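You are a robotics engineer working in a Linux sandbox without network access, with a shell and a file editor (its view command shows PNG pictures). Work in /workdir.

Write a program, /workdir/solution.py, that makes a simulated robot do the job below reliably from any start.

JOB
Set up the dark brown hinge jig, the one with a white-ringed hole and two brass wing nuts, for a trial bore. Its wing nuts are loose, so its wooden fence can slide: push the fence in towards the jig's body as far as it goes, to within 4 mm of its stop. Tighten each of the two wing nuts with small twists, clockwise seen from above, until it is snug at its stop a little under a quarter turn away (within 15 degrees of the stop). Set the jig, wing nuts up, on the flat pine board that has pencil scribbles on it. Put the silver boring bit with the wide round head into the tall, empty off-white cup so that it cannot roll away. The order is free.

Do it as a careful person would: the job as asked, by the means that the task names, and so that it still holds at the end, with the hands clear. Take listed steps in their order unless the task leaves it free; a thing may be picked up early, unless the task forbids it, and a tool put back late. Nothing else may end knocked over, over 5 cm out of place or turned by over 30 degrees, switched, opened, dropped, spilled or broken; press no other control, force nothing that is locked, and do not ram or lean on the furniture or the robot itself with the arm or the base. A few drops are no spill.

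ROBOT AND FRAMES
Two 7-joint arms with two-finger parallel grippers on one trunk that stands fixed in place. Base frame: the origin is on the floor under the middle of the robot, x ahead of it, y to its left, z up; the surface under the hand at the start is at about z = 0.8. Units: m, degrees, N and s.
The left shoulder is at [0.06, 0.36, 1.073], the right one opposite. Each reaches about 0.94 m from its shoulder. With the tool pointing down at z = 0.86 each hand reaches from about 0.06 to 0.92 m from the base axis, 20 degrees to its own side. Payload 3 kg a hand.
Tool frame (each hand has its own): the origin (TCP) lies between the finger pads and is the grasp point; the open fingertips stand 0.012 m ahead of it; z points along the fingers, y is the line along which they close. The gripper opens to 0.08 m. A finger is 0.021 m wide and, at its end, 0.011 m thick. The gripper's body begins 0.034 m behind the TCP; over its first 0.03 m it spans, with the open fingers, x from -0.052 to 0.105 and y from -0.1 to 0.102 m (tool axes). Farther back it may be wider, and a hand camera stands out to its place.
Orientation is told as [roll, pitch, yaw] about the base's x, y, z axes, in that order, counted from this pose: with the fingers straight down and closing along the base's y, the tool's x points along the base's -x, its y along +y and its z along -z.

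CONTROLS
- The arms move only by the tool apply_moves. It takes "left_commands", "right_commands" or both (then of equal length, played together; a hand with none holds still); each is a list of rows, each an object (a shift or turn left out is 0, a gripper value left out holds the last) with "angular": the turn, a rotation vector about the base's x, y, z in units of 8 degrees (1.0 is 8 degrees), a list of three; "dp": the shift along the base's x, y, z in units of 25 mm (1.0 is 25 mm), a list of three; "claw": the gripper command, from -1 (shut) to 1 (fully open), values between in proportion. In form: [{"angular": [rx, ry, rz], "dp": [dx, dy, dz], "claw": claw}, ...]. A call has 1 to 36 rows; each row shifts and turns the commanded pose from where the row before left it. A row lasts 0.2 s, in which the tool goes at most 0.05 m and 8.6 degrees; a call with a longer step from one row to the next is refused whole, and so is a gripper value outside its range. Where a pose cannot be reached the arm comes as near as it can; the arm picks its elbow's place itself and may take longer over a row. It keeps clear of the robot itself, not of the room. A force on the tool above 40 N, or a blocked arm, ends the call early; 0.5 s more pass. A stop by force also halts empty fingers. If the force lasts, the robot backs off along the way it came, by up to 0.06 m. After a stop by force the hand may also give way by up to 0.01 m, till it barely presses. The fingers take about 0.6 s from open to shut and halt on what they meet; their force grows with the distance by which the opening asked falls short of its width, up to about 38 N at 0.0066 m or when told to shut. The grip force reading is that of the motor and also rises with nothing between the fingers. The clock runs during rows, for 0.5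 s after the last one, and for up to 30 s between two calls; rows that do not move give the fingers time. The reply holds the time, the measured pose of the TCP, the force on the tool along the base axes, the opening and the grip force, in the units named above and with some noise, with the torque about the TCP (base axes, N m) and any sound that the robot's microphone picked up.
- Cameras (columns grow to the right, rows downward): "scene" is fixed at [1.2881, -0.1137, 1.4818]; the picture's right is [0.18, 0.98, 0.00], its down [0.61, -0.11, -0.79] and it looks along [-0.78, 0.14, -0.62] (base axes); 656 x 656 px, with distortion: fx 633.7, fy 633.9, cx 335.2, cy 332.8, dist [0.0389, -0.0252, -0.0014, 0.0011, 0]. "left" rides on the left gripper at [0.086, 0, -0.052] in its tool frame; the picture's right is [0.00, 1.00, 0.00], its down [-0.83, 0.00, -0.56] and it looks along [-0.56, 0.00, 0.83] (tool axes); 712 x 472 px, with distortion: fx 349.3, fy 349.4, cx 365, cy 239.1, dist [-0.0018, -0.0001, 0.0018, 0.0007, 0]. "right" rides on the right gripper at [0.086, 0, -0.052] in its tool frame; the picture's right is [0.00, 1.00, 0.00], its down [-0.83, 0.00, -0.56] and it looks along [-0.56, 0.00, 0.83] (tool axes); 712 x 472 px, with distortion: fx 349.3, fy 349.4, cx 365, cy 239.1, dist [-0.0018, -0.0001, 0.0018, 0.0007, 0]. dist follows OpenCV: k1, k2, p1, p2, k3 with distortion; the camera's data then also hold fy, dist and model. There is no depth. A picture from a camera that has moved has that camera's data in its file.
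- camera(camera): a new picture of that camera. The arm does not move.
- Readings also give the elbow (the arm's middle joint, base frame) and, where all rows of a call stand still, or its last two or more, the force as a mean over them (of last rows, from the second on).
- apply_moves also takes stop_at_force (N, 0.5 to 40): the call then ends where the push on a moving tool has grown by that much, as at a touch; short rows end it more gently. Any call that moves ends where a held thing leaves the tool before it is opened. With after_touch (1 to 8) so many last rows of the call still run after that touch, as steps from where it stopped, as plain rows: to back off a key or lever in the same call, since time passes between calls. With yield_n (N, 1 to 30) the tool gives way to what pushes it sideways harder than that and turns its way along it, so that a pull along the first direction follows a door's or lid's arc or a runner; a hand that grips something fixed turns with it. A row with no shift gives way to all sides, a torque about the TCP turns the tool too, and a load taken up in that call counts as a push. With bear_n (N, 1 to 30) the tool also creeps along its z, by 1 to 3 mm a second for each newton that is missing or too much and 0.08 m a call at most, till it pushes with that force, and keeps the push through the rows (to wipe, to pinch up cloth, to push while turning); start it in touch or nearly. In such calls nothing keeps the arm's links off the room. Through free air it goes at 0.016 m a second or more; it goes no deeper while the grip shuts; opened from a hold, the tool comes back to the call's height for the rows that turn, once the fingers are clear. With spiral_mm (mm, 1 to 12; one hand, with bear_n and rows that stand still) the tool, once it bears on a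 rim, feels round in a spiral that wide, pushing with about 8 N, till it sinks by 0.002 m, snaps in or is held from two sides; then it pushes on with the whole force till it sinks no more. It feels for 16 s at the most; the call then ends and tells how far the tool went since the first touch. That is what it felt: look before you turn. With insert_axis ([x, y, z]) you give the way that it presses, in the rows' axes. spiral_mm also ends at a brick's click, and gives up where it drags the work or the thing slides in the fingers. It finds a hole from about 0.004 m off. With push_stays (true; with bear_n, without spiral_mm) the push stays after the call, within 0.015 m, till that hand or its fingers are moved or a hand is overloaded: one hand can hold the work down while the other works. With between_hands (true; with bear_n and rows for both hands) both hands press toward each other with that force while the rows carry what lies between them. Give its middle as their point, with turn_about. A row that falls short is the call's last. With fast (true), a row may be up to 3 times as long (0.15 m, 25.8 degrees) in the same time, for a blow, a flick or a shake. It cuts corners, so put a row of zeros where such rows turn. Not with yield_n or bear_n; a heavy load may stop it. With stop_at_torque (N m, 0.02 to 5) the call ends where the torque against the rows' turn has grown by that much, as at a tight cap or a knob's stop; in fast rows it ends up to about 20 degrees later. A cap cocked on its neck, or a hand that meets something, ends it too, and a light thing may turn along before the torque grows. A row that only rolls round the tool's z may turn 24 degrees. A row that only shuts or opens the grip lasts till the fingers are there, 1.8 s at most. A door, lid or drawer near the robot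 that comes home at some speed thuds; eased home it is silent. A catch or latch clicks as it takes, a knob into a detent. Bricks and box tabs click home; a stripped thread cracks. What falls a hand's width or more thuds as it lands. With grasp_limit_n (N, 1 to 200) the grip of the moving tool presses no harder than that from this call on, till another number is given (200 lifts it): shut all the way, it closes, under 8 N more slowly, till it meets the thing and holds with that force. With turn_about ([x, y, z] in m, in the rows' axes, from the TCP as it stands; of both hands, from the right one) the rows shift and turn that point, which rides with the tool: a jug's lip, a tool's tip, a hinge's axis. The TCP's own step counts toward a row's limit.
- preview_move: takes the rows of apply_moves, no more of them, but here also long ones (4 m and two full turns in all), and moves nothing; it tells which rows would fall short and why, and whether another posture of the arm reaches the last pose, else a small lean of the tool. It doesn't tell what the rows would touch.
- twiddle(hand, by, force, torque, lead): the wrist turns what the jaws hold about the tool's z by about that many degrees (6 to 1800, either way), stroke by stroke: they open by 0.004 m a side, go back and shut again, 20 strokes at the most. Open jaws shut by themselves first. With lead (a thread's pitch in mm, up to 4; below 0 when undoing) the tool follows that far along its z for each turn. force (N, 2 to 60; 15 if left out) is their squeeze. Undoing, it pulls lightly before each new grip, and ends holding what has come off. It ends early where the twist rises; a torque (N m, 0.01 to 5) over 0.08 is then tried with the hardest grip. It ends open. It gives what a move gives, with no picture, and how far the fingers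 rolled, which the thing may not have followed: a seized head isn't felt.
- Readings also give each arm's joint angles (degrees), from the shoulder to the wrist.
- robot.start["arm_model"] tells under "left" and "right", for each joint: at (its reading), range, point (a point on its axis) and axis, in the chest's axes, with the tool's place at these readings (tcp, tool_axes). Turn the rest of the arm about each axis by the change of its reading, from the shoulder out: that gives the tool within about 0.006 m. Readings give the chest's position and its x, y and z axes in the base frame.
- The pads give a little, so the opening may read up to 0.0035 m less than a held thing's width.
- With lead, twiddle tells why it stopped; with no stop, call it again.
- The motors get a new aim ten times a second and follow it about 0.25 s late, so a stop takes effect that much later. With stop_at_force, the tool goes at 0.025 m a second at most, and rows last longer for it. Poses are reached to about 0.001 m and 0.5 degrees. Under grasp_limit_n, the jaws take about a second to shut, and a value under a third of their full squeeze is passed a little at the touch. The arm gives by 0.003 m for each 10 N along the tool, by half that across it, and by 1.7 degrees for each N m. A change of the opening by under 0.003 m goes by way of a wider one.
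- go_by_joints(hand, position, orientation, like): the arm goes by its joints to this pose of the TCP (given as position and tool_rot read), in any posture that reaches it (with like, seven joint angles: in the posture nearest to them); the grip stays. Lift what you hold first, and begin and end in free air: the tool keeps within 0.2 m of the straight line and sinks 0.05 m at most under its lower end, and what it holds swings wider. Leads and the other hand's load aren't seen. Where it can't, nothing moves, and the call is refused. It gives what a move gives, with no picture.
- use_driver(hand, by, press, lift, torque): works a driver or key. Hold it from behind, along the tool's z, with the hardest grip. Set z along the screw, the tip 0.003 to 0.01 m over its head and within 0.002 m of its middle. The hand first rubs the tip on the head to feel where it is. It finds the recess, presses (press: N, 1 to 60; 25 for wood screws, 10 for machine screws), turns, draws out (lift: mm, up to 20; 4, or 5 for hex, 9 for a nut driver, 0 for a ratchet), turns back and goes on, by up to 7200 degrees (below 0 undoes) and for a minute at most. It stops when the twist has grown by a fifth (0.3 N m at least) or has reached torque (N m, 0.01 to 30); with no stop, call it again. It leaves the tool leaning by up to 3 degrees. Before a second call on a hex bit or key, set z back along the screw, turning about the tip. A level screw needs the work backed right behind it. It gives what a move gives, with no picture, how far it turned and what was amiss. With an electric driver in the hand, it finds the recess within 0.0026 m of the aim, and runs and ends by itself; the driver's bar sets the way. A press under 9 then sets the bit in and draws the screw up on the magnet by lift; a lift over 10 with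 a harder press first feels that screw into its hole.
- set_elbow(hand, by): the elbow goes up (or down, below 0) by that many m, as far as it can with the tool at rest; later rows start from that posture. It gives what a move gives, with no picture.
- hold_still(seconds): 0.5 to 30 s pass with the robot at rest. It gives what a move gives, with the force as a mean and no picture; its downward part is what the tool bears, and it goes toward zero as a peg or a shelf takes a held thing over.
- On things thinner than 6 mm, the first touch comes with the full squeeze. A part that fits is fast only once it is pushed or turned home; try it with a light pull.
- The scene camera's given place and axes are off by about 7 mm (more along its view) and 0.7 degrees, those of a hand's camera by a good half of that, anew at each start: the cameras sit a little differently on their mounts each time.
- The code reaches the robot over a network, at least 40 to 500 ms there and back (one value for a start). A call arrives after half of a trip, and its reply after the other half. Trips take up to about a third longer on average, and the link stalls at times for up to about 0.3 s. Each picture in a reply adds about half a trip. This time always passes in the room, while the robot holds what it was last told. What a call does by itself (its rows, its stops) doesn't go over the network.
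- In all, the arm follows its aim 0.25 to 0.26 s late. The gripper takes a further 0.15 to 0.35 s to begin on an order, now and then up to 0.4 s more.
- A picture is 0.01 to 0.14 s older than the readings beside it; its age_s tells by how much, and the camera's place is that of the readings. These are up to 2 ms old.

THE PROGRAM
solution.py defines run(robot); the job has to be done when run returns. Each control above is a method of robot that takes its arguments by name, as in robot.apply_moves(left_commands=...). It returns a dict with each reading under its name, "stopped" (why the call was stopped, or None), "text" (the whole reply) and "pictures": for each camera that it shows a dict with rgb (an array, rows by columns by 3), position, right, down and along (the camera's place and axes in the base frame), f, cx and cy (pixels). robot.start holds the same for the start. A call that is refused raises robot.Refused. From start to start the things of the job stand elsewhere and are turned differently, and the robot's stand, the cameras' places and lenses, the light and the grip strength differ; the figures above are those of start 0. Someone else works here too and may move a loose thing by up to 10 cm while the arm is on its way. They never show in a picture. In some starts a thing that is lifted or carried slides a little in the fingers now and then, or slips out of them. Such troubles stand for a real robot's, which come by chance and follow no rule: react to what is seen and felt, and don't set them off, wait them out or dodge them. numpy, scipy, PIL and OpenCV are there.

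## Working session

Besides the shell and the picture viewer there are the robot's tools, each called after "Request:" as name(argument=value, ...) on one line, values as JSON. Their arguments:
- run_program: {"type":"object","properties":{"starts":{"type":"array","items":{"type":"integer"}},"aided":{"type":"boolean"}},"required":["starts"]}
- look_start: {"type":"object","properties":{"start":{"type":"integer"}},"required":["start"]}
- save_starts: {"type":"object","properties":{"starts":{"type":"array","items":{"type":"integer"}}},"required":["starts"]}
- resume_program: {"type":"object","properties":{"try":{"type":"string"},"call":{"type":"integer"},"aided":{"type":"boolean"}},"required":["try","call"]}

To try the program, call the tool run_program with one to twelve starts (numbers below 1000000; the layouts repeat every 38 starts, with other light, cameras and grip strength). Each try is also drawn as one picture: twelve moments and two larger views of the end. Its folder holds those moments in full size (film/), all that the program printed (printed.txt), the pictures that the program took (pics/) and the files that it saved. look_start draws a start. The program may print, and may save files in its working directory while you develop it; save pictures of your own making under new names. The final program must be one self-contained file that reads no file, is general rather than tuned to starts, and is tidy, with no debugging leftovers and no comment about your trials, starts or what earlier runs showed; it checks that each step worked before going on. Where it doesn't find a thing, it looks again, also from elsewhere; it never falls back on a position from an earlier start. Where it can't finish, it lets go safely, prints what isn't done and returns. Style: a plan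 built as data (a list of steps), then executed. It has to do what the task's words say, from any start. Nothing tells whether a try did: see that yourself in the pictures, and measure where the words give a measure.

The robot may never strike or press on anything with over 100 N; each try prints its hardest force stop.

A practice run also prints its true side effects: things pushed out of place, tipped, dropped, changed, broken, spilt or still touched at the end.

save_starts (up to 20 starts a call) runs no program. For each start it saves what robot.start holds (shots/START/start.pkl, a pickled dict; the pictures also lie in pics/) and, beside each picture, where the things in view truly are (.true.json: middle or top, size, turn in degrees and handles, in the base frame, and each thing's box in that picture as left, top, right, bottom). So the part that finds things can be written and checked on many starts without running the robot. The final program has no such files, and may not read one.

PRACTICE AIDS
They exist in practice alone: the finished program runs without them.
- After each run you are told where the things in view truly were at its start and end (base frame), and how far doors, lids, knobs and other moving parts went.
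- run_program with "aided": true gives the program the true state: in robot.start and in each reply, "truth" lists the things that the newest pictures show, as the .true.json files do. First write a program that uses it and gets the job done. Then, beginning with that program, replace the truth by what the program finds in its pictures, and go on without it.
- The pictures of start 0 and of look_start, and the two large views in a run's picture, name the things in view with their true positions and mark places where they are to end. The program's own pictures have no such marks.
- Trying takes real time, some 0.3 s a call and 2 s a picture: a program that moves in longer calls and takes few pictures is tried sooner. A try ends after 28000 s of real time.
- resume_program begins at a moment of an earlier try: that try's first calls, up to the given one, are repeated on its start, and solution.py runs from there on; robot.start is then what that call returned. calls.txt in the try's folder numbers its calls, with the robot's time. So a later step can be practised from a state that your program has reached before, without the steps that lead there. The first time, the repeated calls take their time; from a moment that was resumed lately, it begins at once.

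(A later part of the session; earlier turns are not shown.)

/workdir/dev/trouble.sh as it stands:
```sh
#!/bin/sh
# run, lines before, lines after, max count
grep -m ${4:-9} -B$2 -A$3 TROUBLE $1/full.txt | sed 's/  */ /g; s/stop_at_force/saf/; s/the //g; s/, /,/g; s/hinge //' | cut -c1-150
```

Request:
resume_program(try="021_start92", call=81)

```text
start 92: the program ran to its end; ended at 178 s after 8 calls; force stops 0; side effects: cup bit is still touched; picture: runs/022_start92/film.png
truly, at the start (base frame, m): jig fence middle [0.792, 0.038, 0.813], slid to 0.02 (shut 0.0, open 0.02); jig right wing cam middle [0.856, -0.004, 0.833], turned to 80.0 degrees (shut 0.0, open 80.0); jig left wing cam middle [0.842, 0.095, 0.833], turned to 80.0 degrees (shut 0.0, open 80.0); hinge boring jig middle [0.868, 0.048, 0.812], turned -82.0 degrees; pencil-marked pine board middle [0.426, -0.049, 0.809], turned -138.0 degrees; hinge cup bit middle [0.336, -0.241, 0.818], turned -47.0 degrees; mixing cup middle [0.298, 0.358, 0.845], turned 71.0 degrees; copper nail middle [0.565, 0.29, 0.846], slid to 0.0 (shut -0.012, open 0.02); steel nail middle [0.565, 0.16, 0.846], slid to 0.0 (shut -0.012, open 0.02); sander switch middle [0.705, 0.259, 0.857], slid to 0.0 (shut 0.0, open 0.016); pine block with nails middle [0.565, 0.22, 0.819], turned -90.0 degrees; cordless palm sander middle [0.74, 0.266, 0.855], turned -90.0 degrees; battery pack middle [0.74, 0.333, 0.866], turned -90.0 degrees; sander pad middle [0.74, 0.25, 0.808], turned to 0.0 degrees (shut 0.0, open 360.0); pine scrap middle [0.56, 0.45, 0.809], turned -120.0 degrees; left long clamp screw handle middle [0.651, -0.268, 0.852], turned to 0.0 degrees (shut -3888.0, open 216.0)
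truly, at the end (base frame, m): jig fence middle [0.792, 0.038, 0.813], slid to 0.02 (shut 0.0, open 0.02); jig right wing cam middle [0.856, -0.004, 0.833], turned to 80.0 degrees (shut 0.0, open 80.0); jig left wing cam middle [0.842, 0.095, 0.833], turned to 80.0 degrees (shut 0.0, open 80.0); hinge boring jig middle [0.868, 0.048, 0.812], turned -82.0 degrees; pencil-marked pine board middle [0.426, -0.049, 0.809], turned -138.0 degrees; hinge cup bit middle [0.301, 0.352, 0.845], turned -82.0 degrees; mixing cup middle [0.298, 0.358, 0.845], turned 71.0 degrees; copper nail middle [0.565, 0.29, 0.846], slid to 0.0 (shut -0.012, open 0.02); pine scrap middle [0.56, 0.45, 0.809], turned -120.0 degrees; pine block with nails middle [0.565, 0.22, 0.819], turned -90.0 degrees; steel nail middle [0.565, 0.16, 0.846], slid to 0.0 (shut -0.012, open 0.02); sander switch middle [0.705, 0.259, 0.857], slid to 0.0 (shut 0.0, open 0.016); battery pack middle [0.74, 0.333, 0.866], turned -90.0 degrees
truly, parts that move: jig fence slides from 0 (shut) to 20 (open) mm: 20 at the start, 20 to 20 on the way, 20 at the end; jig right wing cam turns from 0 (shut) to 80 (open) degrees: 80 at the start, 80 to 80 on the way, 80 at the end; jig left wing cam turns from 0 (shut) to 80 (open) degrees: 80 at the start, 80 to 80 on the way, 80 at the end; copper nail slides from -12 (shut) to 20 (open) mm: 0 at the start, 0 to 0 on the way, 0 at the end; steel nail slides from -12 (shut) to 20 (open) mm: 0 at the start, 0 to 0 on the way, 0 at the end; sander switch slides from 0 (shut) to 16 (open) mm: 0 at the start, 0 to 0 on the way, 0 at the end; sander pad turns from 0 (shut) to 360 (open) degrees: 0 at the start, 0 to 0 on the way, 0 at the end; left long clamp screw handle turns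 from -3888 (shut) to 216 (open) degrees: 0 at the start, 0 to 0 on the way, 0 at the end
, 0.7201, 1.1491] [-0.0555, 0.3693, 1.3774] [-18.9, -31.7, -33.8, 132.6, -17.7, 75.2, 16.3]
every row is in reach
left at [0.3601, 0.7199, 1.1502] [-0.0571, 0.4786, 1.354] [21.4, -36.6, -57.9, 122.9, -30.8, 80.1, -24.8]
every row is in reach
left at [0.4993, 0.7199, 1.1499] [0.0776, 0.4832, 1.3734] [58.5, -17.7, -89.5, 105.0, -18.1, 75.9, -26.4]
every row is in reach
{'stopped': "stopped in row 24 (right hand): the force on the tool changed by as much as was asked; the commanded pose now lies on the row's line, as far along as the tool got", 'text': "time: 178.0\nleft_position: [0.4994, 0.7199, 1.1501]\nleft_tool_rot: [-0.1, -0.1, 0.0]\nleft_ft_force: [0.1, 0.9, 0.3]\nleft_ft_torque: [0.02, 0.0, -0.01]\nleft_opening: 0.0445\nleft_finger_force: 0.1\nleft_joint angles: [58.7, -17.7, -89.6, 104.9, -18.2, 75.9, -26.4]\nleft_elbow: [0.0837, 0.4854, 1.3741]\nright_position: [0.2989, 0.3579, 0.8787]\nright_tool_rot: [-0.1, 0.0, -179.9]\nright_ft_force: [-0.8, 1.0, 0.8]\nright_ft_torque: [0.01, -0.03, -0.02]\nright_opening: 0.0093\nright_finger_force: 36.3\nright_joint angles: [58.6, 52.2, 19.5, 69.9, -17.6, 60.6, -100.5]\nright_elbow: [0.1916, -0.0917, 1.2047]\nright joints allow a turn about the tool's z of: [0.0, -120.0]\nchest position: [-0.0001, -0.0, 1.073]\nchest axes: [[1.0, 0.0, 0.0], [0.0, 1.0, 0.0], [0.0, 0.0, 1.0]]\nstopped in row 24 (right hand): the force on the tool changed by as much as was asked; the commanded pose now lies on the row's line, as far along as the tool got", 'time': 178.0, 'left_position': [0.4994, 0.7199, 1.1501], 'left_tool_rot': [-0.1, -0.1, 0.0], 'left_ft_force': [0.1, 0.9, 0.3], 'left_ft_torque': [0.02, 0.0, -0.01], 'left_opening': 0.0445, 'left_finger_force':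 0.1, 'left_joint angles': [58.7, -17.7, -89.6, 104.9, -18.2, 75.9, -26.4], 'left_elbow': [0.0837, 0.4854, 1.3741], 'right_position': [0.2989, 0.3579, 0.8787], 'right_tool_rot': [-0.1, 0.0, -179.9], 'right_ft_force': [-0.8, 1.0, 0.8], 'right_ft_torque': [0.01, -0.03, -0.02], 'right_opening': 0.0093, 'right_finger_force': 36.3, 'right_joint angles': [58.6, 52.2, 19.5, 69.9, -17.6, 60.6, -100.5], 'right_elbow': [0.1916, -0.0917, 1.2047], "right joints allow a turn about the tool's z of": [0.0, -120.0], 'chest position': [-0.0001, -0.0, 1.073], 'chest axes': [[1.0, 0.0, 0.0], [0.0, 1.0, 0.0], [0.0, 0.0, 1.0]], 'stopped in row 24 (right hand)': "the force on the tool changed by as much as was asked; the commanded pose now lies on the row's line, as far along as the tool got"}
```

```bash
cd /workdir && cut -c1-1500 runs/022_start92/printed.txt | head -12
```

```text
{'stopped': None, 'time': 163.9, 'left_position': [0.3611, 0.5795, 1.1501], 'left_tool_rot': [-0.1, -0.2, 0.1], 'left_ft_force': [-0.2, -0.9, -0.3], 'left_ft_torque': [0.02, 0.02, 0.0], 'left_opening': 0.0445, 'left_finger_force': 0.0, 'left_joint angles': [-36.9, -33.9, 0.6, 139.6, 0.5, 74.2, -36.4], 'left_elbow': [-0.026, 0.2952, 1.3818], 'right_position': [0.2987, 0.358, 0.9956], 'right_tool_rot': [-0.1, -0.1, -179.8], 'right_ft_force': [0.0, 0.1, -0.6], 'right_ft_torque': [0.02, 0.01, 0.01], 'right_opening': 0.0091, 'right_finger_force': 36.0, 'right_joint angles': [68.9, 43.8, 4.2, 64.5, -2.9, 71.8, -107.3], 'right_elbow': [0.1532, -0.1004, 1.2436], "right joints allow a turn about the tool's z of": [240.0, -110.0], 'chest position': [-0.0001, -0.0001, 1.073], 'chest axes': [[1.0, 0.0, 0.0], [0.0, 1.0, 0.0001], [0.0, -0.0001, 1.0]]}
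right hand would fall short: row 11, 12, 13, 14, 15, 16, 17, 18, 19, 20, 21, 22, 23, 24 (row 11: the arm would meet the other arm; short by 0.004 m and 0.0 degrees; no clear posture reaches the last pose from here; it does with the tool turned by [15.0, 0.0, 0.0] degrees about the base axes)
left at [0.2703, 0.7201, 1.1491] [-0.0555, 0.3693, 1.3774] [-18.9, -31.7, -33.8, 132.6, -17.7, 75.2, 16.3]
every row is in reach
left at [0.3601, 0.7199, 1.1502] [-0.0571, 0.4786, 1.354] [21.4, -36.6, -57.9, 122.9, -30.8, 80.1, -24.8]
every row is in reach
left at [0.4993, 0.7199, 1.1499] [0.0776, 0.4832, 1.3734] [58.5, -17.7, -89.5, 105.0, -18.1, 75.9, -26.4]
every row is in reach
{'stopped': "stopped in row 24 (right hand): the force on the tool changed by as much as was asked; the commanded pose now lies on the row's line, as far along as the tool got", 'text': "time: 178.0\nleft_position: [0.4994, 0.7199, 1.1501]\nleft_tool_rot: [-0.1, -0.1, 0.0]\nleft_ft_force: [0.1, 0.9, 0.3]\nleft_ft_torque: [0.02, 0.0, -0.01]\nleft_opening: 0.0445\nleft_finger_force: 0.1\nleft_joint angles: [58.7, -17.7, -89.6, 104.9, -18.2, 75.9, -26.4]\nleft_elbow: [0.0837, 0.4854, 1.3741]\nright_position: [0.2989, 0.3579, 0.8787]\nright_tool_rot: [-0.1, 0.0, -179.9]\nright_ft_force: [-0.8, 1.0, 0.8]\nright_ft_torque: [0.01, -0.03, -0.02]\nright_opening: 0.0093\nright_finger_force: 36.3\nright_joint angles: [58.6, 52.2, 19.5, 69.9, -17.6, 60.6, -100.5]\nright_elbow: [0.1916, -0.0917, 1.2047]\nright joints allow a turn about the tool's z of: [0.0, -120.0]\nchest position: [-0.0001, -0.0, 1.073]\nchest axes: [[1.0, 0.0, 0.0], [0.0, 1.0, 0.0], [0.0, 0.0, 1.0]]\nstopped in row 24 (right hand): the force on the tool changed by as much as was asked; the commanded pose now lies on the row's line, as far along as the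 tool got", 'time': 178.0, 'left_position': [0.4994, 0.7199, 1.1501], 'left_tool_rot': [-0.1, -0.1, 0.0], 'left_ft_force': [0.1, 0.9, 0.3], 'left_ft_torque': [0.02, 0.0, -0.01], 'left_opening': 0.0445, 'left_finger_force': 0.1, 'left_joint angles': [58.7, -17.7, -89.6, 104.9, -18.2, 75.9, -26.4], 'left_elbow': [0.0837, 0.4854, 1.3741], 'right_position': [0.2989, 0.3579, 0.
```

```bash
cd /workdir && grep -n "ACTION\|TROUBLE\|choose" runs/021_start94/full.txt | cut -c1-140 | head -40; sh dev/trouble.sh runs/021_start94 9 1 3
```

```text
18:63 ACTION pick_up_bit
24:87  choose the boring bit [1, 0] of (2, 24) 0.48 first inf
30:111 TROUBLE the right hand did not arrive (out of reach)
34:116 ACTION pick_up_bit
61:273  choose the boring bit [0, 6] of (2, 24) 0.60 first inf
70:325 ACTION hand_over_bit
71:325  choose a place to hand the bit over [65] of (78,) 0.47 first 4.38
86:361 ACTION lower_bit_into_cup
87:361  choose the tall cup [3] of (12,) 0.11 first 0.16
108:488 ACTION slide_jig_clear
113:516  choose the hinge jig [0] of (169,) 0.69 first 0.69
114:516 ACTION push_fence_in
115:516  choose the hinge jig [1, 1, 0] of (2, 2, 1) 0.69 first inf
124:565 TROUBLE the right hand did not arrive (stopped in row 3 (right hand): the force on the tool changed by as much as was asked; the com
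132:587 ACTION slide_jig_clear
133:587  choose the hinge jig [148] of (169,) 1.34 first 0.85
134:587  choose the hinge jig [1, 32] of (2, 504) 0.07 first inf
148:641  choose the hinge jig [157] of (169,) 1.60 first 4.28
149:641  choose the hinge jig [1, 28] of (2, 504) 0.13 first inf
161:691  choose the hinge jig [150] of (169,) 1.49 first 4.28
162:691  choose the hinge jig [1, 12] of (2, 504) 0.09 first inf
175:760  choose the hinge jig [0] of (169,) 2.85 first 2.85
176:760 ACTION push_fence_in
177:760  choose the hinge jig [1, 1, 0] of (2, 2, 1) 2.85 first inf
188:800 ACTION set_jig_on_board
189:800  choose the scribbled board [39] of (54,) 0.32 first 1.16
206:843 ACTION tighten
207:843  choose the wing nut [1, 1] of (2, 2) 0.05 first 0.27
229:905 ACTION tighten
230:905  choose the wing nut [1, 1] of (2, 2) 30.14 first 30.18
82 #51 go_by r 0 [0.5656,-0.3455,1.0074] [18.3,10.3,30.1] F [-0.5,-0.8,-0.3] o 0.0802 
86 #54 go_by r 0 [0.5923,-0.262,1.0073] [18.0,10.2,120.1] F [0.4,0.1,0.2] o 0.0802 
87 see boring bit 0.26 [0.549,-0.29,0.816,184.325,9.0,0.0] err [ 0.3 -0. -0. ] -0.7
87 choose boring bit [1,0] of (2,24) 0.48 first inf
103 #57 apply r 1 [0.5923,-0.2623,1.0072] [17.9,10.2,120.0] F [0.0,-0.1,0.4] o 0.0326 
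106 #58 go_by r 0 [0.5337,-0.2907,0.9538] [-0.2,0.0,-175.5] F [-0.4,0.0,-0.2] o 0.0326 
107 #59 apply r 3 [0.5356,-0.2916,0.9028] [0.1,-0.1,-176.0] F [0.1,-0.1,-0.6] o 0.0326 
108 glance boring bit 0.16 moved 0.7 err [-0. -0.6 -0. ] 1.2
111 #62 apply r 11 {'saf': 6} [0.5302,-0.2892,0.8513] [0.1,-0.1,-175.5] F [-0.6,0.0,0.1] o 0.0326 
111 TROUBLE right hand did not arrive (out of reach)
112 #63 apply r 1 [0.5303,-0.2893,0.8514] [0.1,0.0,-175.5] F [0.1,-0.1,0.4] o 0.0382 
--
516 choose jig [1,1,0] of (2,2,1) 0.69 first inf
549 #189 apply r 1 [0.4129,-0.086,1.0034] [17.9,10.1,150.0] F [0.4,0.6,-0.5] o 0.0799 
552 #190 go_by r 0 [0.7011,-0.1601,0.9814] [8.2,0.0,52.8] F [0.4,-0.5,-0.6] o 0.0799 
554 #191 apply r 3 [0.6994,-0.1596,0.9321] [8.1,0.0,53.0] F [-1.2,0.6,0.2] o 0.0799 
555 glance jig 0.61 moved 1.1 err [ 1.5 1.6 -0. ] 0.1
560 #194 apply r 17 {'saf': 6} [0.6997,-0.1604,0.8503] [7.7,0.0,53.3] F [0.4,-0.9,0.2] o 0.0799 
562 #195 apply r 4 {'saf': 6} [0.701,-0.1574,0.8325] [7.8,0.0,53.4] F [-0.2,-0.6,0.4] o 0.0799 
564 #196 apply r 3 [0.692,-0.1526,0.8341] [8.2,-0.1,52.8] F [-0.4,0.3,-0.4] o 0.0799 
565 #197 apply r 4 {'saf': 8} [0.6904,-0.1517,0.8285] [4.7,0.0,53.0] F [-0.1,0.9,0.3] o 0.0799 stopped in row 3 (right hand): force on tool changed by
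565 TROUBLE right hand did not arrive (stopped in row 3 (right hand): force on tool changed by as much as was asked; commanded pose now lies on row's 
566 #198 apply r 1 [0.6905,-0.152,0.8288] [4.2,0.0,52.9] F [0.4,0.3,0.2] o 0.0799 
```

```bash
cd /workdir && cat > solution.py <<'EOF'
import numpy as np
def run(robot):
    s=robot.start
    p0=np.array(s['right_position']); print('start',p0,s['right_tool_rot'])
    cmd=np.zeros(3)
    def show(tag,r): print(tag,'cmd',np.round(cmd*1000,1),'err',np.round((np.array(r['right_position'])-p0-cmd)*1000,1),r['right_tool_rot'])
    for _ in range(2): show('still',robot.hold_still(seconds=1))
    for d,n,o in (((0,0,-.05),3,{}),((0,0,-.05),11,dict(stop_at_force=6)),((0,0,.05),3,{}),((0,0,-.05),3,{}),((.01,0,0),2,{}),((-.01,0,0),2,{}),((0,.01,0),2,{}),((0,-.01,0),2,{}),((.002,0,0),1,{}),((-.002,0,0),1,{}),((0,0,.1),5,{}),((0,0,-.1),20,dict(stop_at_force=6)),((0,0,.1),5,{}),((0,0,-.1),20,dict(stop_at_force=6))):
        d=np.array(d); cmd+=d
        r=robot.apply_moves(right_commands=[{'dp':(d/n/.025).tolist()}]*n,**o); show('move %s %s'%(d,'saf' if o else ''),r)
        show('   still',robot.hold_still(seconds=1))
EOF
```

```text
(no output)
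```

Request:
resume_program(try="021_start94", call=58)

```text
start 94: the program ran to its end; ended at 156 s after 30 calls; force stops 0; side effects: none; picture: runs/023_start94/film.png
truly, at the start (base frame, m): jig fence middle [0.672, -0.14, 0.813], slid to 0.02 (shut 0.0, open 0.02); jig right wing cam middle [0.688, -0.214, 0.833], turned to 80.0 degrees (shut 0.0, open 80.0); jig left wing cam middle [0.748, -0.134, 0.833], turned to 80.0 degrees (shut 0.0, open 80.0); hinge boring jig middle [0.733, -0.186, 0.812], turned -127.0 degrees; pencil-marked pine board middle [0.379, -0.139, 0.809], turned -76.0 degrees; hinge cup bit middle [0.521, -0.292, 0.818], turned -175.0 degrees; mixing cup middle [0.392, 0.286, 0.845], turned 106.0 degrees; copper nail middle [0.665, 0.14, 0.846], slid to 0.0 (shut -0.012, open 0.02); steel nail middle [0.665, 0.01, 0.846], slid to 0.0 (shut -0.012, open 0.02); pine block with nails middle [0.665, 0.07, 0.819], turned -90.0 degrees; sander switch middle [0.805, 0.109, 0.857], slid to 0.0 (shut 0.0, open 0.016); pine scrap middle [0.66, 0.3, 0.809], turned -120.0 degrees; battery pack middle [0.84, 0.183, 0.866], turned -90.0 degrees; cordless palm sander middle [0.84, 0.117, 0.855], turned -90.0 degrees
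truly, at the end (base frame, m): jig fence middle [0.672, -0.14, 0.813], slid to 0.02 (shut 0.0, open 0.02); jig right wing cam middle [0.688, -0.214, 0.833], turned to 80.0 degrees (shut 0.0, open 80.0); jig left wing cam middle [0.748, -0.134, 0.833], turned to 80.0 degrees (shut 0.0, open 80.0); hinge boring jig middle [0.733, -0.186, 0.812], turned -127.0 degrees; pencil-marked pine board middle [0.379, -0.139, 0.809], turned -76.0 degrees; hinge cup bit middle [0.521, -0.292, 0.818], turned -175.0 degrees; mixing cup middle [0.392, 0.286, 0.845], turned 106.0 degrees; left long clamp screw handle middle [0.751, -0.418, 0.852], turned to 0.0 degrees (shut -3888.0, open 216.0); left long clamp clutch tab middle [0.789, -0.383, 0.853], turned to -0.0 degrees (shut 0.0, open 9.0); left long clamp sliding jaw middle [0.804, -0.366, 0.853], slid to 0.8765 (shut 0.068, open 1.0); steel nail middle [0.665, 0.01, 0.846], slid to 0.0 (shut -0.012, open 0.02); left long clamp swivel pad middle [0.858, -0.424, 0.852], slid to 0.0 (shut -0.027, open 0.002); pine block with nails middle [0.665, 0.07, 0.819], turned -90.0 degrees; corner block middle [0.934, -0.434, 0.838], turned -90.0 degrees
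truly, parts that move: jig fence slides from 0 (shut) to 20 (open) mm: 20 at the start, 20 to 20 on the way, 20 at the end; jig right wing cam turns from 0 (shut) to 80 (open) degrees: 80 at the start, 80 to 80 on the way, 80 at the end; jig left wing cam turns from 0 (shut) to 80 (open) degrees: 80 at the start, 80 to 80 on the way, 80 at the end; copper nail slides from -12 (shut) to 20 (open) mm: 0 at the start, 0 to 0 on the way, 0 at the end; steel nail slides from -12 (shut) to 20 (open) mm: 0 at the start, 0 to 0 on the way, 0 at the end; sander switch slides from 0 (shut) to 16 (open) mm: 0 at the start, 0 to 0 on the way, 0 at the end; sander pad turns from 0 (shut) to 360 (open) degrees: 0 at the start, 0 to 0 on the way, 0 at the end; left long clamp sliding jaw slides from 68 (shut) to 1000 (open) mm: 876.5 at the start, 876.5 to 876.5 on the way, 876.5 at the end
start [ 0.5339 -0.2909  0.9544] [0.1, -0.2, -175.6]
still cmd [0. 0. 0.] err [0.1 0.2 0. ] [0.2, -0.2, -175.7]
still cmd [0. 0. 0.] err [0.1 0.2 0. ] [0.2, -0.2, -175.7]
move [ 0.    0.   -0.05]  cmd [  0.   0. -50.] err [ 1.5 -0.5 -1.2] [0.2, -0.2, -175.7]
   still cmd [  0.   0. -50.] err [ 1.5 -0.5 -1.3] [0.2, -0.2, -175.7]
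move [ 0.    0.   -0.05] saf cmd [   0.    0. -100.] err [-1.5  0.9  0.5] [0.2, -0.2, -175.7]
   still cmd [   0.    0. -100.] err [-1.5  0.9  0.6] [0.2, -0.2, -175.7]
move [0.   0.   0.05]  cmd [  0.   0. -50.] err [-0.4 -0.7  0.8] [0.2, -0.2, -175.7]
   still cmd [  0.   0. -50.] err [-0.1 -0.5  1.2] [0.2, -0.2, -175.7]
move [ 0.    0.   -0.05]  cmd [   0.    0. -100.] err [-0.7  0.3  0.6] [0.2, -0.2, -175.7]
   still cmd [   0.    0. -100.] err [-0.8  0.2  0.7] [0.2, -0.2, -175.7]
move [0.01 0.   0.  ]  cmd [  10.    0. -100.] err [-0.7  0.3  0.8] [0.2, -0.3, -175.7]
   still cmd [  10.    0. -100.] err [0.  0.6 0.7] [0.2, -0.2, -175.7]
move [-0.01  0.    0.  ]  cmd [   0.    0. -100.] err [-1.   0.8 -0.1] [0.2, -0.2, -175.7]
   still cmd [   0.    0. -100.] err [-1.   0.7 -0.2] [0.2, -0.2, -175.7]
move [0.   0.01 0.  ]  cmd [   0.   10. -100.] err [-1.   0.3  0.1] [0.2, -0.2, -175.7]
   still cmd [   0.   10. -100.] err [-1.   0.2  0.1] [0.2, -0.2, -175.7]
move [ 0.   -0.01  0.  ]  cmd [   0.    0. -100.] err [-0.9  0.3  1.2] [0.1, -0.2, -175.7]
   still cmd [   0.    0. -100.] err [-0.8  0.5  1.1] [0.2, -0.2, -175.7]
move [0.002 0.    0.   ]  cmd [   2.    0. -100.] err [-0.7 -0.5  1.4] [0.2, -0.2, -175.7]
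   still cmd [   2.    0. -100.] err [-0.8 -0.4  1.2] [0.2, -0.2, -175.7]
move [-0.002  0.     0.   ]  cmd [   0.    0. -100.] err [-0.4 -0.1  0.9] [0.2, -0.2, -175.7]
   still cmd [   0.    0. -100.] err [-0.3 -0.2  0.9] [0.2, -0.2, -175.7]
move [0.  0.  0.1]  cmd [0. 0. 0.] err [-0.2  2.   2.1] [0.2, -0.2, -175.7]
   still cmd [0. 0. 0.] err [-0.1  2.   2. ] [0.2, -0.2, -175.7]
move [ 0.   0.  -0.1] saf cmd [   0.    0. -100.] err [-0.1 -0.8  0.2] [0.2, -0.2, -175.7]
   still cmd [   0.    0. -100.] err [-0.1 -0.8  0.3] [0.2, -0.2, -175.7]
move [0.  0.  0.1]  cmd [0. 0. 0.] err [-2.5 -0.9 -0.3] [0.2, -0.2, -175.7]
   still cmd [0. 0. 0.] err [-2.3 -0.7 -0.6] [0.2, -0.2, -175.7]
move [ 0.   0.  -0.1] saf cmd [   0.    0. -100.] err [-0.2  0.4  0.7] [0.2, -0.2, -175.7]
   still cmd [   0.    0. -100.] err [-0.3  0.5  0.7] [0.2, -0.2, -175.7]
```

```bash
cd /workdir && cat $(ls -d runs/* | tail -1)/printed.txt
```

```text
start [ 0.5339 -0.2909  0.9544] [0.1, -0.2, -175.6]
still cmd [0. 0. 0.] err [0.1 0.2 0. ] [0.2, -0.2, -175.7]
still cmd [0. 0. 0.] err [0.1 0.2 0. ] [0.2, -0.2, -175.7]
move [ 0.    0.   -0.05]  cmd [  0.   0. -50.] err [ 1.5 -0.5 -1.2] [0.2, -0.2, -175.7]
   still cmd [  0.   0. -50.] err [ 1.5 -0.5 -1.3] [0.2, -0.2, -175.7]
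move [ 0.    0.   -0.05] saf cmd [   0.    0. -100.] err [-1.5  0.9  0.5] [0.2, -0.2, -175.7]
   still cmd [   0.    0. -100.] err [-1.5  0.9  0.6] [0.2, -0.2, -175.7]
move [0.   0.   0.05]  cmd [  0.   0. -50.] err [-0.4 -0.7  0.8] [0.2, -0.2, -175.7]
   still cmd [  0.   0. -50.] err [-0.1 -0.5  1.2] [0.2, -0.2, -175.7]
move [ 0.    0.   -0.05]  cmd [   0.    0. -100.] err [-0.7  0.3  0.6] [0.2, -0.2, -175.7]
   still cmd [   0.    0. -100.] err [-0.8  0.2  0.7] [0.2, -0.2, -175.7]
move [0.01 0.   0.  ]  cmd [  10.    0. -100.] err [-0.7  0.3  0.8] [0.2, -0.3, -175.7]
   still cmd [  10.    0. -100.] err [0.  0.6 0.7] [0.2, -0.2, -175.7]
move [-0.01  0.    0.  ]  cmd [   0.    0. -100.] err [-1.   0.8 -0.1] [0.2, -0.2, -175.7]
   still cmd [   0.    0. -100.] err [-1.   0.7 -0.2] [0.2, -0.2, -175.7]
move [0.   0.01 0.  ]  cmd [   0.   10. -100.] err [-1.   0.3  0.1] [0.2, -0.2, -175.7]
   still cmd [   0.   10. -100.] err [-1.   0.2  0.1] [0.2, -0.2, -175.7]
move [ 0.   -0.01  0.  ]  cmd [   0.    0. -100.] err [-0.9  0.3  1.2] [0.1, -0.2, -175.7]
   still cmd [   0.    0. -100.] err [-0.8  0.5  1.1] [0.2, -0.2, -175.7]
move [0.002 0.    0.   ]  cmd [   2.    0. -100.] err [-0.7 -0.5  1.4] [0.2, -0.2, -175.7]
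   still cmd [   2.    0. -100.] err [-0.8 -0.4  1.2] [0.2, -0.2, -175.7]
move [-0.002  0.     0.   ]  cmd [   0.    0. -100.] err [-0.4 -0.1  0.9] [0.2, -0.2, -175.7]
   still cmd [   0.    0. -100.] err [-0.3 -0.2  0.9] [0.2, -0.2, -175.7]
move [0.  0.  0.1]  cmd [0. 0. 0.] err [-0.2  2.   2.1] [0.2, -0.2, -175.7]
   still cmd [0. 0. 0.] err [-0.1  2.   2. ] [0.2, -0.2, -175.7]
move [ 0.   0.  -0.1] saf cmd [   0.    0. -100.] err [-0.1 -0.8  0.2] [0.2, -0.2, -175.7]
   still cmd [   0.    0. -100.] err [-0.1 -0.8  0.3] [0.2, -0.2, -175.7]
move [0.  0.  0.1]  cmd [0. 0. 0.] err [-2.5 -0.9 -0.3] [0.2, -0.2, -175.7]
   still cmd [0. 0. 0.] err [-2.3 -0.7 -0.6] [0.2, -0.2, -175.7]
move [ 0.   0.  -0.1] saf cmd [   0.    0. -100.] err [-0.2  0.4  0.7] [0.2, -0.2, -175.7]
   still cmd [   0.    0. -100.] err [-0.3  0.5  0.7] [0.2, -0.2, -175.7]
```

```bash
cd /workdir && for r in runs/0{19,20,21}_*; do grep -H -B3 -A1 "bear_n': [0-9]*\.[0-9]" $r/full.txt | sed 's/  */ /g; s/stop_at_force/saf/; s/, /,/g; s/runs.//; s/.full.txt//' | cut -c1-170; done
```

```text
019_start100-387 #157 apply r 19 {'saf': 4} [0.6835,-0.136,0.8358] [0.2,-0.1,20.4] F [0.4,-0.2,0.5] o 0.0 stopped in row 19 (right hand): the force on the tool changed by
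019_start100-389 #158 apply r 4 {'bear_n': 6} [0.6836,-0.136,0.8358] [0.1,-0.1,20.4] F [-2.5,-0.6,6.4] o 0.0 
019_start100-391 truth hinge boring jig [0.693,-0.164,0.812] -159.0 -> [0.668,-0.127,0.812] -169.0 0
019_start100:391 #159 apply r 7 {'bear_n': 11.999999999999998} [0.6617,-0.0956,0.836] [-0.1,-0.3,19.8] F [5.2,-4.8,11.8] o 0.0 
019_start100-393 #160 apply r 7 [0.6571,-0.0925,0.9627] [-0.1,-0.1,19.9] F [0.3,-1.3,-0.6] o 0.0 
019_start44-349 #150 apply r 19 {'saf': 4} [0.6666,-0.2274,0.8361] [-0.2,0.1,39.6] F [-0.1,0.3,-0.9] o 0.0001 stopped in row 19 (right hand): the force on the tool change
019_start44-351 #151 apply r 4 {'bear_n': 6} [0.6666,-0.2274,0.836] [-0.2,0.0,39.6] F [-3.3,-1.4,5.9] o 0.0001 
019_start44-353 truth hinge boring jig [0.673,-0.254,0.812] -162.0 -> [0.646,-0.214,0.812] -174.0 0
019_start44:353 #152 apply r 7 {'bear_n': 12.0} [0.643,-0.183,0.836] [0.0,-0.3,40.2] F [0.2,0.6,10.4] o 0.0001 
019_start44-355 #153 apply r 7 [0.6416,-0.1835,0.9641] [0.0,-0.3,40.2] F [-0.1,0.1,-0.2] o 0.0001 
019_start50-264 #119 apply l 19 {'saf': 4} [0.769,0.095,0.8359] [0.1,0.0,40.2] F [0.6,0.8,-0.1] o 0.0 stopped in row 19 (left hand): the force on the tool changed by as m
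019_start50-265 #120 apply l 4 {'bear_n': 6} [0.769,0.095,0.8359] [0.0,0.0,40.2] F [0.2,0.5,4.5] o 0.0 
019_start50-267 truth hinge boring jig [0.817,0.083,0.812] 14.0 -> [0.773,0.089,0.812] 20.0 0
019_start50:267 #121 apply l 7 {'bear_n': 12.0} [0.7231,0.0949,0.836] [-0.5,-0.3,40.4] F [7.9,-0.5,12.5] o 0.0 
019_start50-269 #122 apply l 7 [0.7189,0.0948,0.9614] [-0.1,-0.3,40.0] F [-0.5,0.4,0.9] o 0.0 
019_start69-361 #146 apply l 18 {'saf': 4} [0.8522,0.1055,0.8395] [-0.4,27.9,159.8] F [0.3,0.8,0.8] o 0.0002 stopped in row 18 (left hand): the force on the tool changed 
019_start69-362 #147 apply l 4 {'bear_n': 6} [0.8533,0.1054,0.8396] [-0.4,28.0,159.8] F [-2.6,0.7,6.6] o 0.0002 
019_start69-367 truth hinge boring jig [0.852,0.079,0.812] -176.0 -> [0.725,0.0,0.812] -175.0 0
019_start69:367 #148 apply l 21 {'bear_n': 8.96581039454881} [0.7239,0.0257,0.8395] [0.2,28.6,160.5] F [5.9,3.9,18.9] o 0.0002 
019_start69-370 #149 apply l 7 [0.7186,0.0243,0.9578] [0.4,28.0,160.1] F [0.8,-0.2,0.2] o 0.0002 
019_start73-246 #117 apply l 18 {'saf': 4} [0.9326,0.2949,0.8396] [0.0,28.0,-179.6] F [0.1,1.3,0.2] o 0.0 stopped in row 18 (left hand): the force on the tool changed by 
019_start73-248 #118 apply l 4 {'bear_n': 6} [0.9341,0.2947,0.8394] [0.0,28.1,-179.6] F [-2.2,0.1,7.1] o 0.0 
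019_start73-251 truth hinge boring jig [0.931,0.323,0.812] 0.0 -> [0.856,0.344,0.812] -2.0 0
019_start73:251 #119 apply l 13 {'bear_n': 8.146607695409942} [0.8499,0.3185,0.8394] [0.5,29.3,179.9] F [10.0,-2.5,20.4] o 0.0 
019_start73-253 #120 apply l 7 [0.8443,0.3209,0.9544] [-0.1,27.7,179.7] F [-0.6,0.3,-0.5] o 0.0 
021_start87-276 #118 apply r 19 {'saf': 4} [0.7217,0.0071,0.8359] [0.2,-0.2,0.2] F [-1.3,0.7,-0.4] o 0.0 stopped in row 19 (right hand): the force on the tool changed by 
021_start87-278 #119 apply r 4 {'bear_n': 6} [0.7217,0.0071,0.8358] [0.2,-0.2,0.2] F [-2.9,-1.6,6.6] o 0.0 
021_start87-281 truth hinge boring jig [0.701,-0.039,0.812] -88.0 -> [0.697,0.007,0.812] -77.0 0
021_start87:281 #120 apply r 7 {'bear_n': 12.0} [0.7108,0.0563,0.8358] [0.1,-0.1,0.3] F [0.6,-1.4,11.1] o 0.0 
021_start87-283 #121 apply r 7 [0.709,0.0543,0.9628] [-0.1,0.1,0.2] F [0.9,0.0,1.0] o 0.0 
--
021_start87-344 #137 apply l 19 {'saf': 4} [0.6711,0.0001,0.8361] [-0.3,0.0,-99.8] F [0.4,0.4,1.0] o 0.0001 stopped in row 19 (left hand): the force on the tool changed b
021_start87-346 #138 apply l 4 {'bear_n': 6} [0.671,0.0001,0.836] [-0.2,0.0,-99.8] F [-2.6,1.3,5.9] o 0.0001 
021_start87-348 truth hinge boring jig [0.697,0.007,0.812] -77.0 -> [0.71,0.022,0.812] -83.0 0
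021_start87:348 #139 apply l 4 {'bear_n': 12.0} [0.6834,0.0186,0.8359] [0.0,-0.1,-99.9] F [-0.1,-4.8,11.0] o 0.0001 
021_start87-351 #140 apply l 7 [0.6832,0.0197,0.9628] [0.0,-0.1,-99.9] F [-0.4,-0.4,0.2] o 0.0001 
--
021_start87-499 #154 apply l 19 {'saf': 4} [0.6832,0.0195,0.836] [-0.5,0.2,-80.2] F [-0.2,0.9,0.2] o 0.0001 stopped in row 19 (left hand): the force on the tool changed b
021_start87-500 #155 apply l 4 {'bear_n': 6} [0.6832,0.0194,0.8359] [-0.3,0.1,-80.2] F [-3.0,1.9,5.8] o 0.0001 
021_start87-502 truth hinge boring jig [0.71,0.022,0.812] -83.0 -> [0.706,0.044,0.812] -83.0 0
021_start87:502 #156 apply l 4 {'bear_n': 12.0} [0.6785,0.0414,0.836] [0.4,-0.3,-79.9] F [-0.3,-1.5,11.4] o 0.0001 
021_start87-504 #157 apply l 7 [0.6777,0.0424,0.9622] [0.2,-0.1,-79.8] F [0.2,-0.2,-0.2] o 0.0001 
021_start89-288 #117 apply l 18 {'saf': 4} [0.8195,0.2578,0.8379] [-0.3,-0.2,-159.8] F [0.4,0.0,1.3] o 0.0001 stopped in row 18 (left hand): the force on the tool changed
021_start89-290 #118 apply l 4 {'bear_n': 6} [0.8192,0.2583,0.8373] [-0.2,-0.1,-159.8] F [-1.9,-0.5,7.1] o 0.0001 
021_start89-295 truth hinge boring jig [0.914,0.25,0.813] -130.0 -> [0.813,0.203,0.813] -122.0 1
021_start89:295 #119 apply l 17 {'bear_n': 11.999999999999998} [0.71,0.1954,0.8371] [0.2,0.4,-159.8] F [4.9,3.3,11.1] o 0.0001 
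021_start89-297 #120 apply l 7 [0.7066,0.1936,0.9634] [0.2,0.0,-160.1] F [0.4,-0.3,-0.2] o 0.0001 
021_start92-817 #260 apply l 18 {'saf': 4} [0.7833,0.0913,0.8381] [0.1,0.3,-40.0] F [1.0,0.1,0.8] o 0.0 stopped in row 18 (left hand): the force on the tool changed by as
021_start92-819 #261 apply l 4 {'bear_n': 6} [0.7833,0.0909,0.8375] [0.1,0.2,-40.0] F [-1.8,1.2,6.2] o 0.0 
021_start92-823 truth hinge boring jig [0.868,0.048,0.813] -82.0 -> [0.794,0.085,0.813] -60.0 1
021_start92:823 #262 apply l 13 {'bear_n': 11.999999999999998} [0.6868,0.0913,0.8369] [0.5,-0.6,-39.9] F [6.7,0.1,11.6] o 0.0 
021_start92-826 #263 apply l 7 [0.6823,0.0923,0.9614] [0.1,0.1,-40.0] F [0.7,0.0,0.4] o 0.0 
021_start94-622 #215 apply r 19 {'saf': 4} [0.7067,-0.1651,0.8359] [0.0,-0.1,160.2] F [-0.4,-0.3,0.4] o 0.0 stopped in row 19 (right hand): the force on the tool changed 
021_start94-623 #216 apply r 4 {'bear_n': 6} [0.7068,-0.1651,0.8359] [0.0,0.0,160.1] F [-2.6,-0.4,5.4] o 0.0 
021_start94-625 truth hinge boring jig [0.732,-0.185,0.812] -127.0 -> [0.749,-0.198,0.812] -126.0 0
021_start94:625 #217 apply r 4 {'bear_n': 11.999999999999998} [0.7241,-0.179,0.8359] [-0.2,0.0,160.2] F [-6.4,3.5,14.0] o 0.0 
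021_start94-628 #218 apply r 7 [0.7242,-0.1829,0.9623] [-0.1,0.0,160.2] F [-0.4,-0.1,-0.4] o 0.0 
--
021_start94-668 #231 apply r 3 [0.7261,-0.1812,0.922] [-0.4,-0.3,139.9] F [0.0,-1.0,-0.7] o 0.0 
021_start94-673 #232 apply r 19 {'saf': 4} [0.7256,-0.1791,0.8358] [0.2,0.2,140.2] F [0.0,-0.7,-0.3] o 0.0 stopped in row 19 (right hand): the force on the tool changed b
021_start94-674 #233 apply r 4 {'bear_n': 6} [0.726,-0.1788,0.8357] [0.1,0.3,140.2] F [-1.4,-3.1,5.3] o 0.0 
021_start94:676 #234 apply r 10 {'bear_n': 11.999999999999998} [0.7308,-0.1785,0.8361] [0.0,0.1,140.3] F [0.3,0.6,0.3] o 0.0 stopped in row 2 (right hand): the force on t
021_start94-678 #235 apply r 7 [0.7306,-0.1773,0.9698] [0.0,0.2,140.3] F [-0.4,0.3,0.3] o 0.0 
--
021_start94-734 #249 apply r 19 {'saf': 4} [0.7292,-0.1807,0.8357] [-0.1,-0.2,60.0] F [-0.2,0.1,0.8] o 0.0 stopped in row 19 (right hand): the force on the tool changed b
021_start94-735 #250 apply r 4 {'bear_n': 6} [0.7292,-0.1807,0.8357] [-0.1,-0.1,60.0] F [-1.6,-1.6,5.1] o 0.0004 
021_start94-738 truth hinge boring jig [0.751,-0.198,0.812] -127.0 -> [0.805,-0.238,0.812] -112.0 0
021_start94:738 #251 apply r 10 {'bear_n': 12.0} [0.7822,-0.2317,0.8359] [0.0,0.1,60.1] F [-6.1,3.3,13.1] o 0.0009 
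021_start94-741 #252 apply r 7 [0.7817,-0.2337,0.9638] [0.0,0.2,60.1] F [1.3,-0.2,-0.2] o 0.0 
021_start95-536 #170 apply l 19 {'saf': 4} [0.7433,0.0858,0.8361] [0.4,0.0,40.4] F [0.3,-0.5,0.8] o 0.0 stopped in row 19 (left hand): the force on the tool changed by as
021_start95-538 #171 apply l 4 {'bear_n': 6} [0.7433,0.0857,0.836] [0.2,0.0,40.4] F [-3.8,0.9,4.4] o 0.0 
021_start95-540 truth hinge boring jig [0.76,0.062,0.812] -144.0 -> [0.752,0.043,0.812] -145.0 0
021_start95:540 #172 apply l 4 {'bear_n': 12.0} [0.7348,0.0676,0.8359] [-0.2,0.0,40.0] F [3.4,6.6,12.2] o 0.0 
021_start95-543 #173 apply l 7 [0.7323,0.0643,0.9619] [-0.1,0.0,40.0] F [-0.1,0.0,0.6] o 0.0 
--
021_start95-700 #222 apply r 19 {'saf': 4} [0.6537,0.0125,0.8357] [-0.1,0.1,179.7] F [0.2,0.4,-0.1] o 0.0001 stopped in row 19 (right hand): the force on the tool changed
021_start95-702 #223 apply r 4 {'bear_n': 6} [0.6536,0.0128,0.8357] [-0.2,0.1,179.7] F [-2.3,-1.8,6.2] o 0.0001 
021_start95-705 truth hinge boring jig [0.673,-0.008,0.812] -133.0 -> [0.662,-0.054,0.812] -132.0 0
021_start95:705 #224 apply r 7 {'bear_n': 12.0} [0.6418,-0.0339,0.8358] [-0.1,0.2,179.9] F [-0.2,0.6,13.5] o 0.0001 
021_start95-708 #225 apply r 7 [0.641,-0.0359,0.9634] [0.3,0.0,179.9] F [-0.5,-0.1,-0.1] o 0.0001 
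--
021_start95-752 #238 apply r 3 [0.641,-0.035,0.9217] [-0.3,0.1,60.1] F [-0.3,-0.2,-0.3] o 0.0001 
021_start95-757 #239 apply r 19 {'saf': 4} [0.6414,-0.039,0.8359] [-0.2,0.1,59.6] F [-0.5,0.0,0.8] o 0.0001 stopped in row 19 (right hand): the force on the tool changed 
021_start95-758 #240 apply r 4 {'bear_n': 6} [0.6415,-0.039,0.8359] [0.0,0.0,59.7] F [-2.6,-2.0,5.9] o 0.0001 
021_start95:760 #241 apply r 4 {'bear_n': 12.0} [0.6422,-0.041,0.836] [0.1,-0.1,59.7] F [-0.5,0.0,-0.4] o 0.0097 stopped in row 3 (right hand): the force on the tool pass
021_start95-763 #242 apply r 7 [0.6422,-0.0425,0.9681] [0.1,-0.1,59.7] F [-0.3,0.1,-0.3] o 0.0 
--
021_start95-802 #255 apply r 3 [0.6413,-0.0367,0.9199] [0.1,0.0,-159.9] F [0.3,-0.4,1.1] o 0.0 
021_start95-808 #256 apply r 19 {'saf': 4} [0.6416,-0.0369,0.8359] [0.1,0.0,-160.4] F [0.9,-0.1,-0.3] o 0.0 stopped in row 19 (right hand): the force on the tool changed 
021_start95-810 #257 apply r 4 {'bear_n': 6} [0.6416,-0.0368,0.8359] [0.0,0.0,-160.4] F [-1.3,-1.0,6.4] o 0.0 
021_start95:811 #258 apply r 4 {'bear_n': 11.999999999999998} [0.6452,-0.0403,0.8359] [0.0,0.0,-160.3] F [-1.0,1.0,0.4] o 0.0 stopped in row 3 (right hand): the force on 
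021_start95-814 #259 apply r 7 [0.6443,-0.0406,0.9707] [0.0,0.0,-160.3] F [-0.3,-0.1,0.0] o 0.0 
--
021_start95-854 #273 apply r 19 {'saf': 4} [0.6435,-0.0375,0.8359] [0.0,-0.1,-139.8] F [0.1,0.4,0.6] o 0.0 stopped in row 19 (right hand): the force on the tool changed b
021_start95-856 #274 apply r 4 {'bear_n': 6} [0.643,-0.037,0.8359] [0.0,-0.1,-139.8] F [-3.7,-3.5,6.8] o 0.0 
021_start95-858 truth hinge boring jig [0.664,-0.055,0.812] -131.0 -> [0.649,-0.058,0.812] -131.0 0
021_start95:858 #275 apply r 4 {'bear_n': 12.0} [0.6221,-0.0411,0.836] [0.1,0.4,-139.8] F [4.9,2.3,10.3] o 0.0 
021_start95-861 #276 apply r 7 [0.6195,-0.0438,0.9622] [0.0,0.2,-140.2] F [-0.3,0.7,-0.2] o 0.0 
021_start96-275 #119 apply r 18 {'saf': 4} [0.8722,-0.2094,0.8383] [-0.1,14.7,180.0] F [0.4,-0.2,0.7] o 0.0002 stopped in row 18 (right hand): the force on the tool chang
021_start96-278 #120 apply r 4 {'bear_n': 6} [0.8726,-0.2096,0.8382] [-0.1,14.8,180.0] F [-1.9,0.0,6.2] o 0.0002 
021_start96-283 truth hinge boring jig [0.913,-0.23,0.812] 2.0 -> [0.774,-0.197,0.812] 33.0 0
021_start96:283 #121 apply r 21 {'bear_n': 10.193487071915206} [0.7204,-0.2092,0.8383] [0.0,15.9,-179.9] F [7.8,-0.5,16.5] o 0.0002 
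021_start96-285 #122 apply r 7 [0.7146,-0.2116,0.9577] [-0.1,15.2,-179.9] F [0.2,0.0,-0.9] o 0.0002 
021_start98-376 #142 apply r 19 {'saf': 4} [0.6336,0.0802,0.8359] [-0.1,0.0,-20.1] F [0.1,0.0,-0.1] o 0.0 stopped in row 19 (right hand): the force on the tool changed by
021_start98-380 #143 apply r 4 {'bear_n': 6} [0.6337,0.0804,0.8359] [0.0,0.0,-19.6] F [-2.2,-1.7,5.4] o 0.0 
021_start98-390 truth hinge boring jig [0.637,0.054,0.812] -172.0 -> [0.64,-0.015,0.812] -164.0 0
021_start98:390 #144 apply r 10 {'bear_n': 11.999999999999998} [0.6344,0.0096,0.8361] [0.7,-0.2,-19.9] F [-1.2,5.4,12.1] o 0.0 
021_start98-422 #145 apply r 7 [0.6331,0.0053,0.9619] [0.0,0.0,-19.9] F [0.9,0.4,-0.2] o 0.0 
--
021_start98-468 #159 apply r 19 {'saf': 4} [0.632,0.0104,0.8358] [0.0,-0.1,-40.0] F [0.0,-0.5,-0.8] o 0.0 stopped in row 19 (right hand): the force on the tool changed by
021_start98-470 #160 apply r 4 {'bear_n': 6} [0.6321,0.0105,0.8358] [0.0,0.0,-40.0] F [-2.6,-2.8,5.5] o 0.0 
021_start98-472 truth hinge boring jig [0.64,-0.015,0.812] -164.0 -> [0.636,-0.034,0.812] -162.0 0
021_start98:472 #161 apply r 4 {'bear_n': 11.999999999999998} [0.6272,-0.0093,0.8359] [0.5,-0.1,-40.0] F [1.7,6.1,10.1] o 0.0 
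021_start98-475 #162 apply r 7 [0.6258,-0.0133,0.9628] [0.1,0.2,-40.0] F [0.8,-0.5,0.3] o 0.0 
021_start99-397 #147 apply r 19 {'saf': 4} [0.7612,-0.0009,0.836] [-0.3,-0.1,60.4] F [-0.5,-0.7,0.6] o 0.0002 stopped in row 19 (right hand): the force on the tool change
021_start99-401 #148 apply r 4 {'bear_n': 6} [0.7613,-0.0009,0.8359] [-0.2,-0.1,60.4] F [-3.7,-1.0,6.0] o 0.0002 
021_start99-406 truth hinge boring jig [0.779,0.043,0.812] 94.0 -> [0.765,0.038,0.812] 56.0 0
021_start99:406 #149 apply r 7 {'bear_n': 12.0} [0.7202,0.0247,0.8358] [-0.1,0.0,59.7] F [1.1,-0.4,11.1] o 0.0002 
021_start99-413 #150 apply r 7 [0.7182,0.0225,0.9606] [-0.1,0.1,59.7] F [-0.7,0.2,-0.4] o 0.0002 
--
021_start99-529 #166 apply l 19 {'saf': 4} [0.7388,0.0556,0.836] [0.1,0.0,-100.0] F [0.0,-0.1,0.6] o 0.0 stopped in row 19 (left hand): the force on the tool changed by a
021_start99-531 #167 apply l 4 {'bear_n': 6} [0.7389,0.0555,0.836] [0.1,0.0,-100.0] F [-2.5,1.7,5.9] o 0.0 
021_start99-534 truth hinge boring jig [0.765,0.038,0.812] 56.0 -> [0.742,0.076,0.812] 54.0 0
021_start99:534 #168 apply l 7 {'bear_n': 12.0} [0.7164,0.0956,0.8359] [0.3,-0.2,-100.2] F [2.6,-3.8,10.0] o 0.0 
021_start99-536 #169 apply l 7 [0.7136,0.0986,0.9639] [-0.2,0.1,-100.2] F [0.0,-0.5,-1.3] o 0.0 grep: runs/020_start69/full.txt: No such file or directory
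```

```bash
cd /workdir && grep -n -B22 "#241" runs/021_start95/full.txt | grep "choose\|see\|glance" | cut -c1-200; cat > solution.py <<'EOF'
import numpy as np
def run(robot):
    s=robot.start
    def show(tag,r):
        t=[t for t in r.get('truth',[]) if t['name']=='hinge boring jig']
        print(tag,r['right_position'],r['right_tool_rot'],r['right_ft_force'],r['right_ft_torque'],r['right_opening'],r['right_finger_force'],r['stopped'],[(x['centre'],x['yaw']) for x in t])
    show('start',s)
    a=np.radians(300); d=np.array([np.cos(a),np.sin(a),0])*.025
    r=robot.apply_moves(right_commands=[{'dp':(d/4/.025).tolist()}]*4,bear_n=12); show('drag',r); print(r['text'][-700:])
EOF
```

```text
168-667  choose the hinge jig [121] of (169,) 1.45 first 2.35
169-667  choose the hinge jig [1, 36] of (2, 504) 0.07 first 0.18
172-691  glance the hinge jig 0.59 moved 0.1 err [ 0.6 -0.1 -0. ] 0.3
182-723  see the hinge jig 0.72 [0.662, -0.054, 0.8, 228.249, 0.0, 0.0] gap 0.0000 wings [79.0, 80.0] true [0.0, 80.0, 80.0] err [-0.1 -0.3 -0. ] 0.2
183-723  choose the hinge jig [134] of (169,) 1.05 first 0.35
184-723  choose the hinge jig [1, 12] of (2, 504) 0.08 first 0.19
186-748  glance the hinge jig 0.62 moved 0.4 err [-0.2 -0.7 -0. ] 0.2
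```

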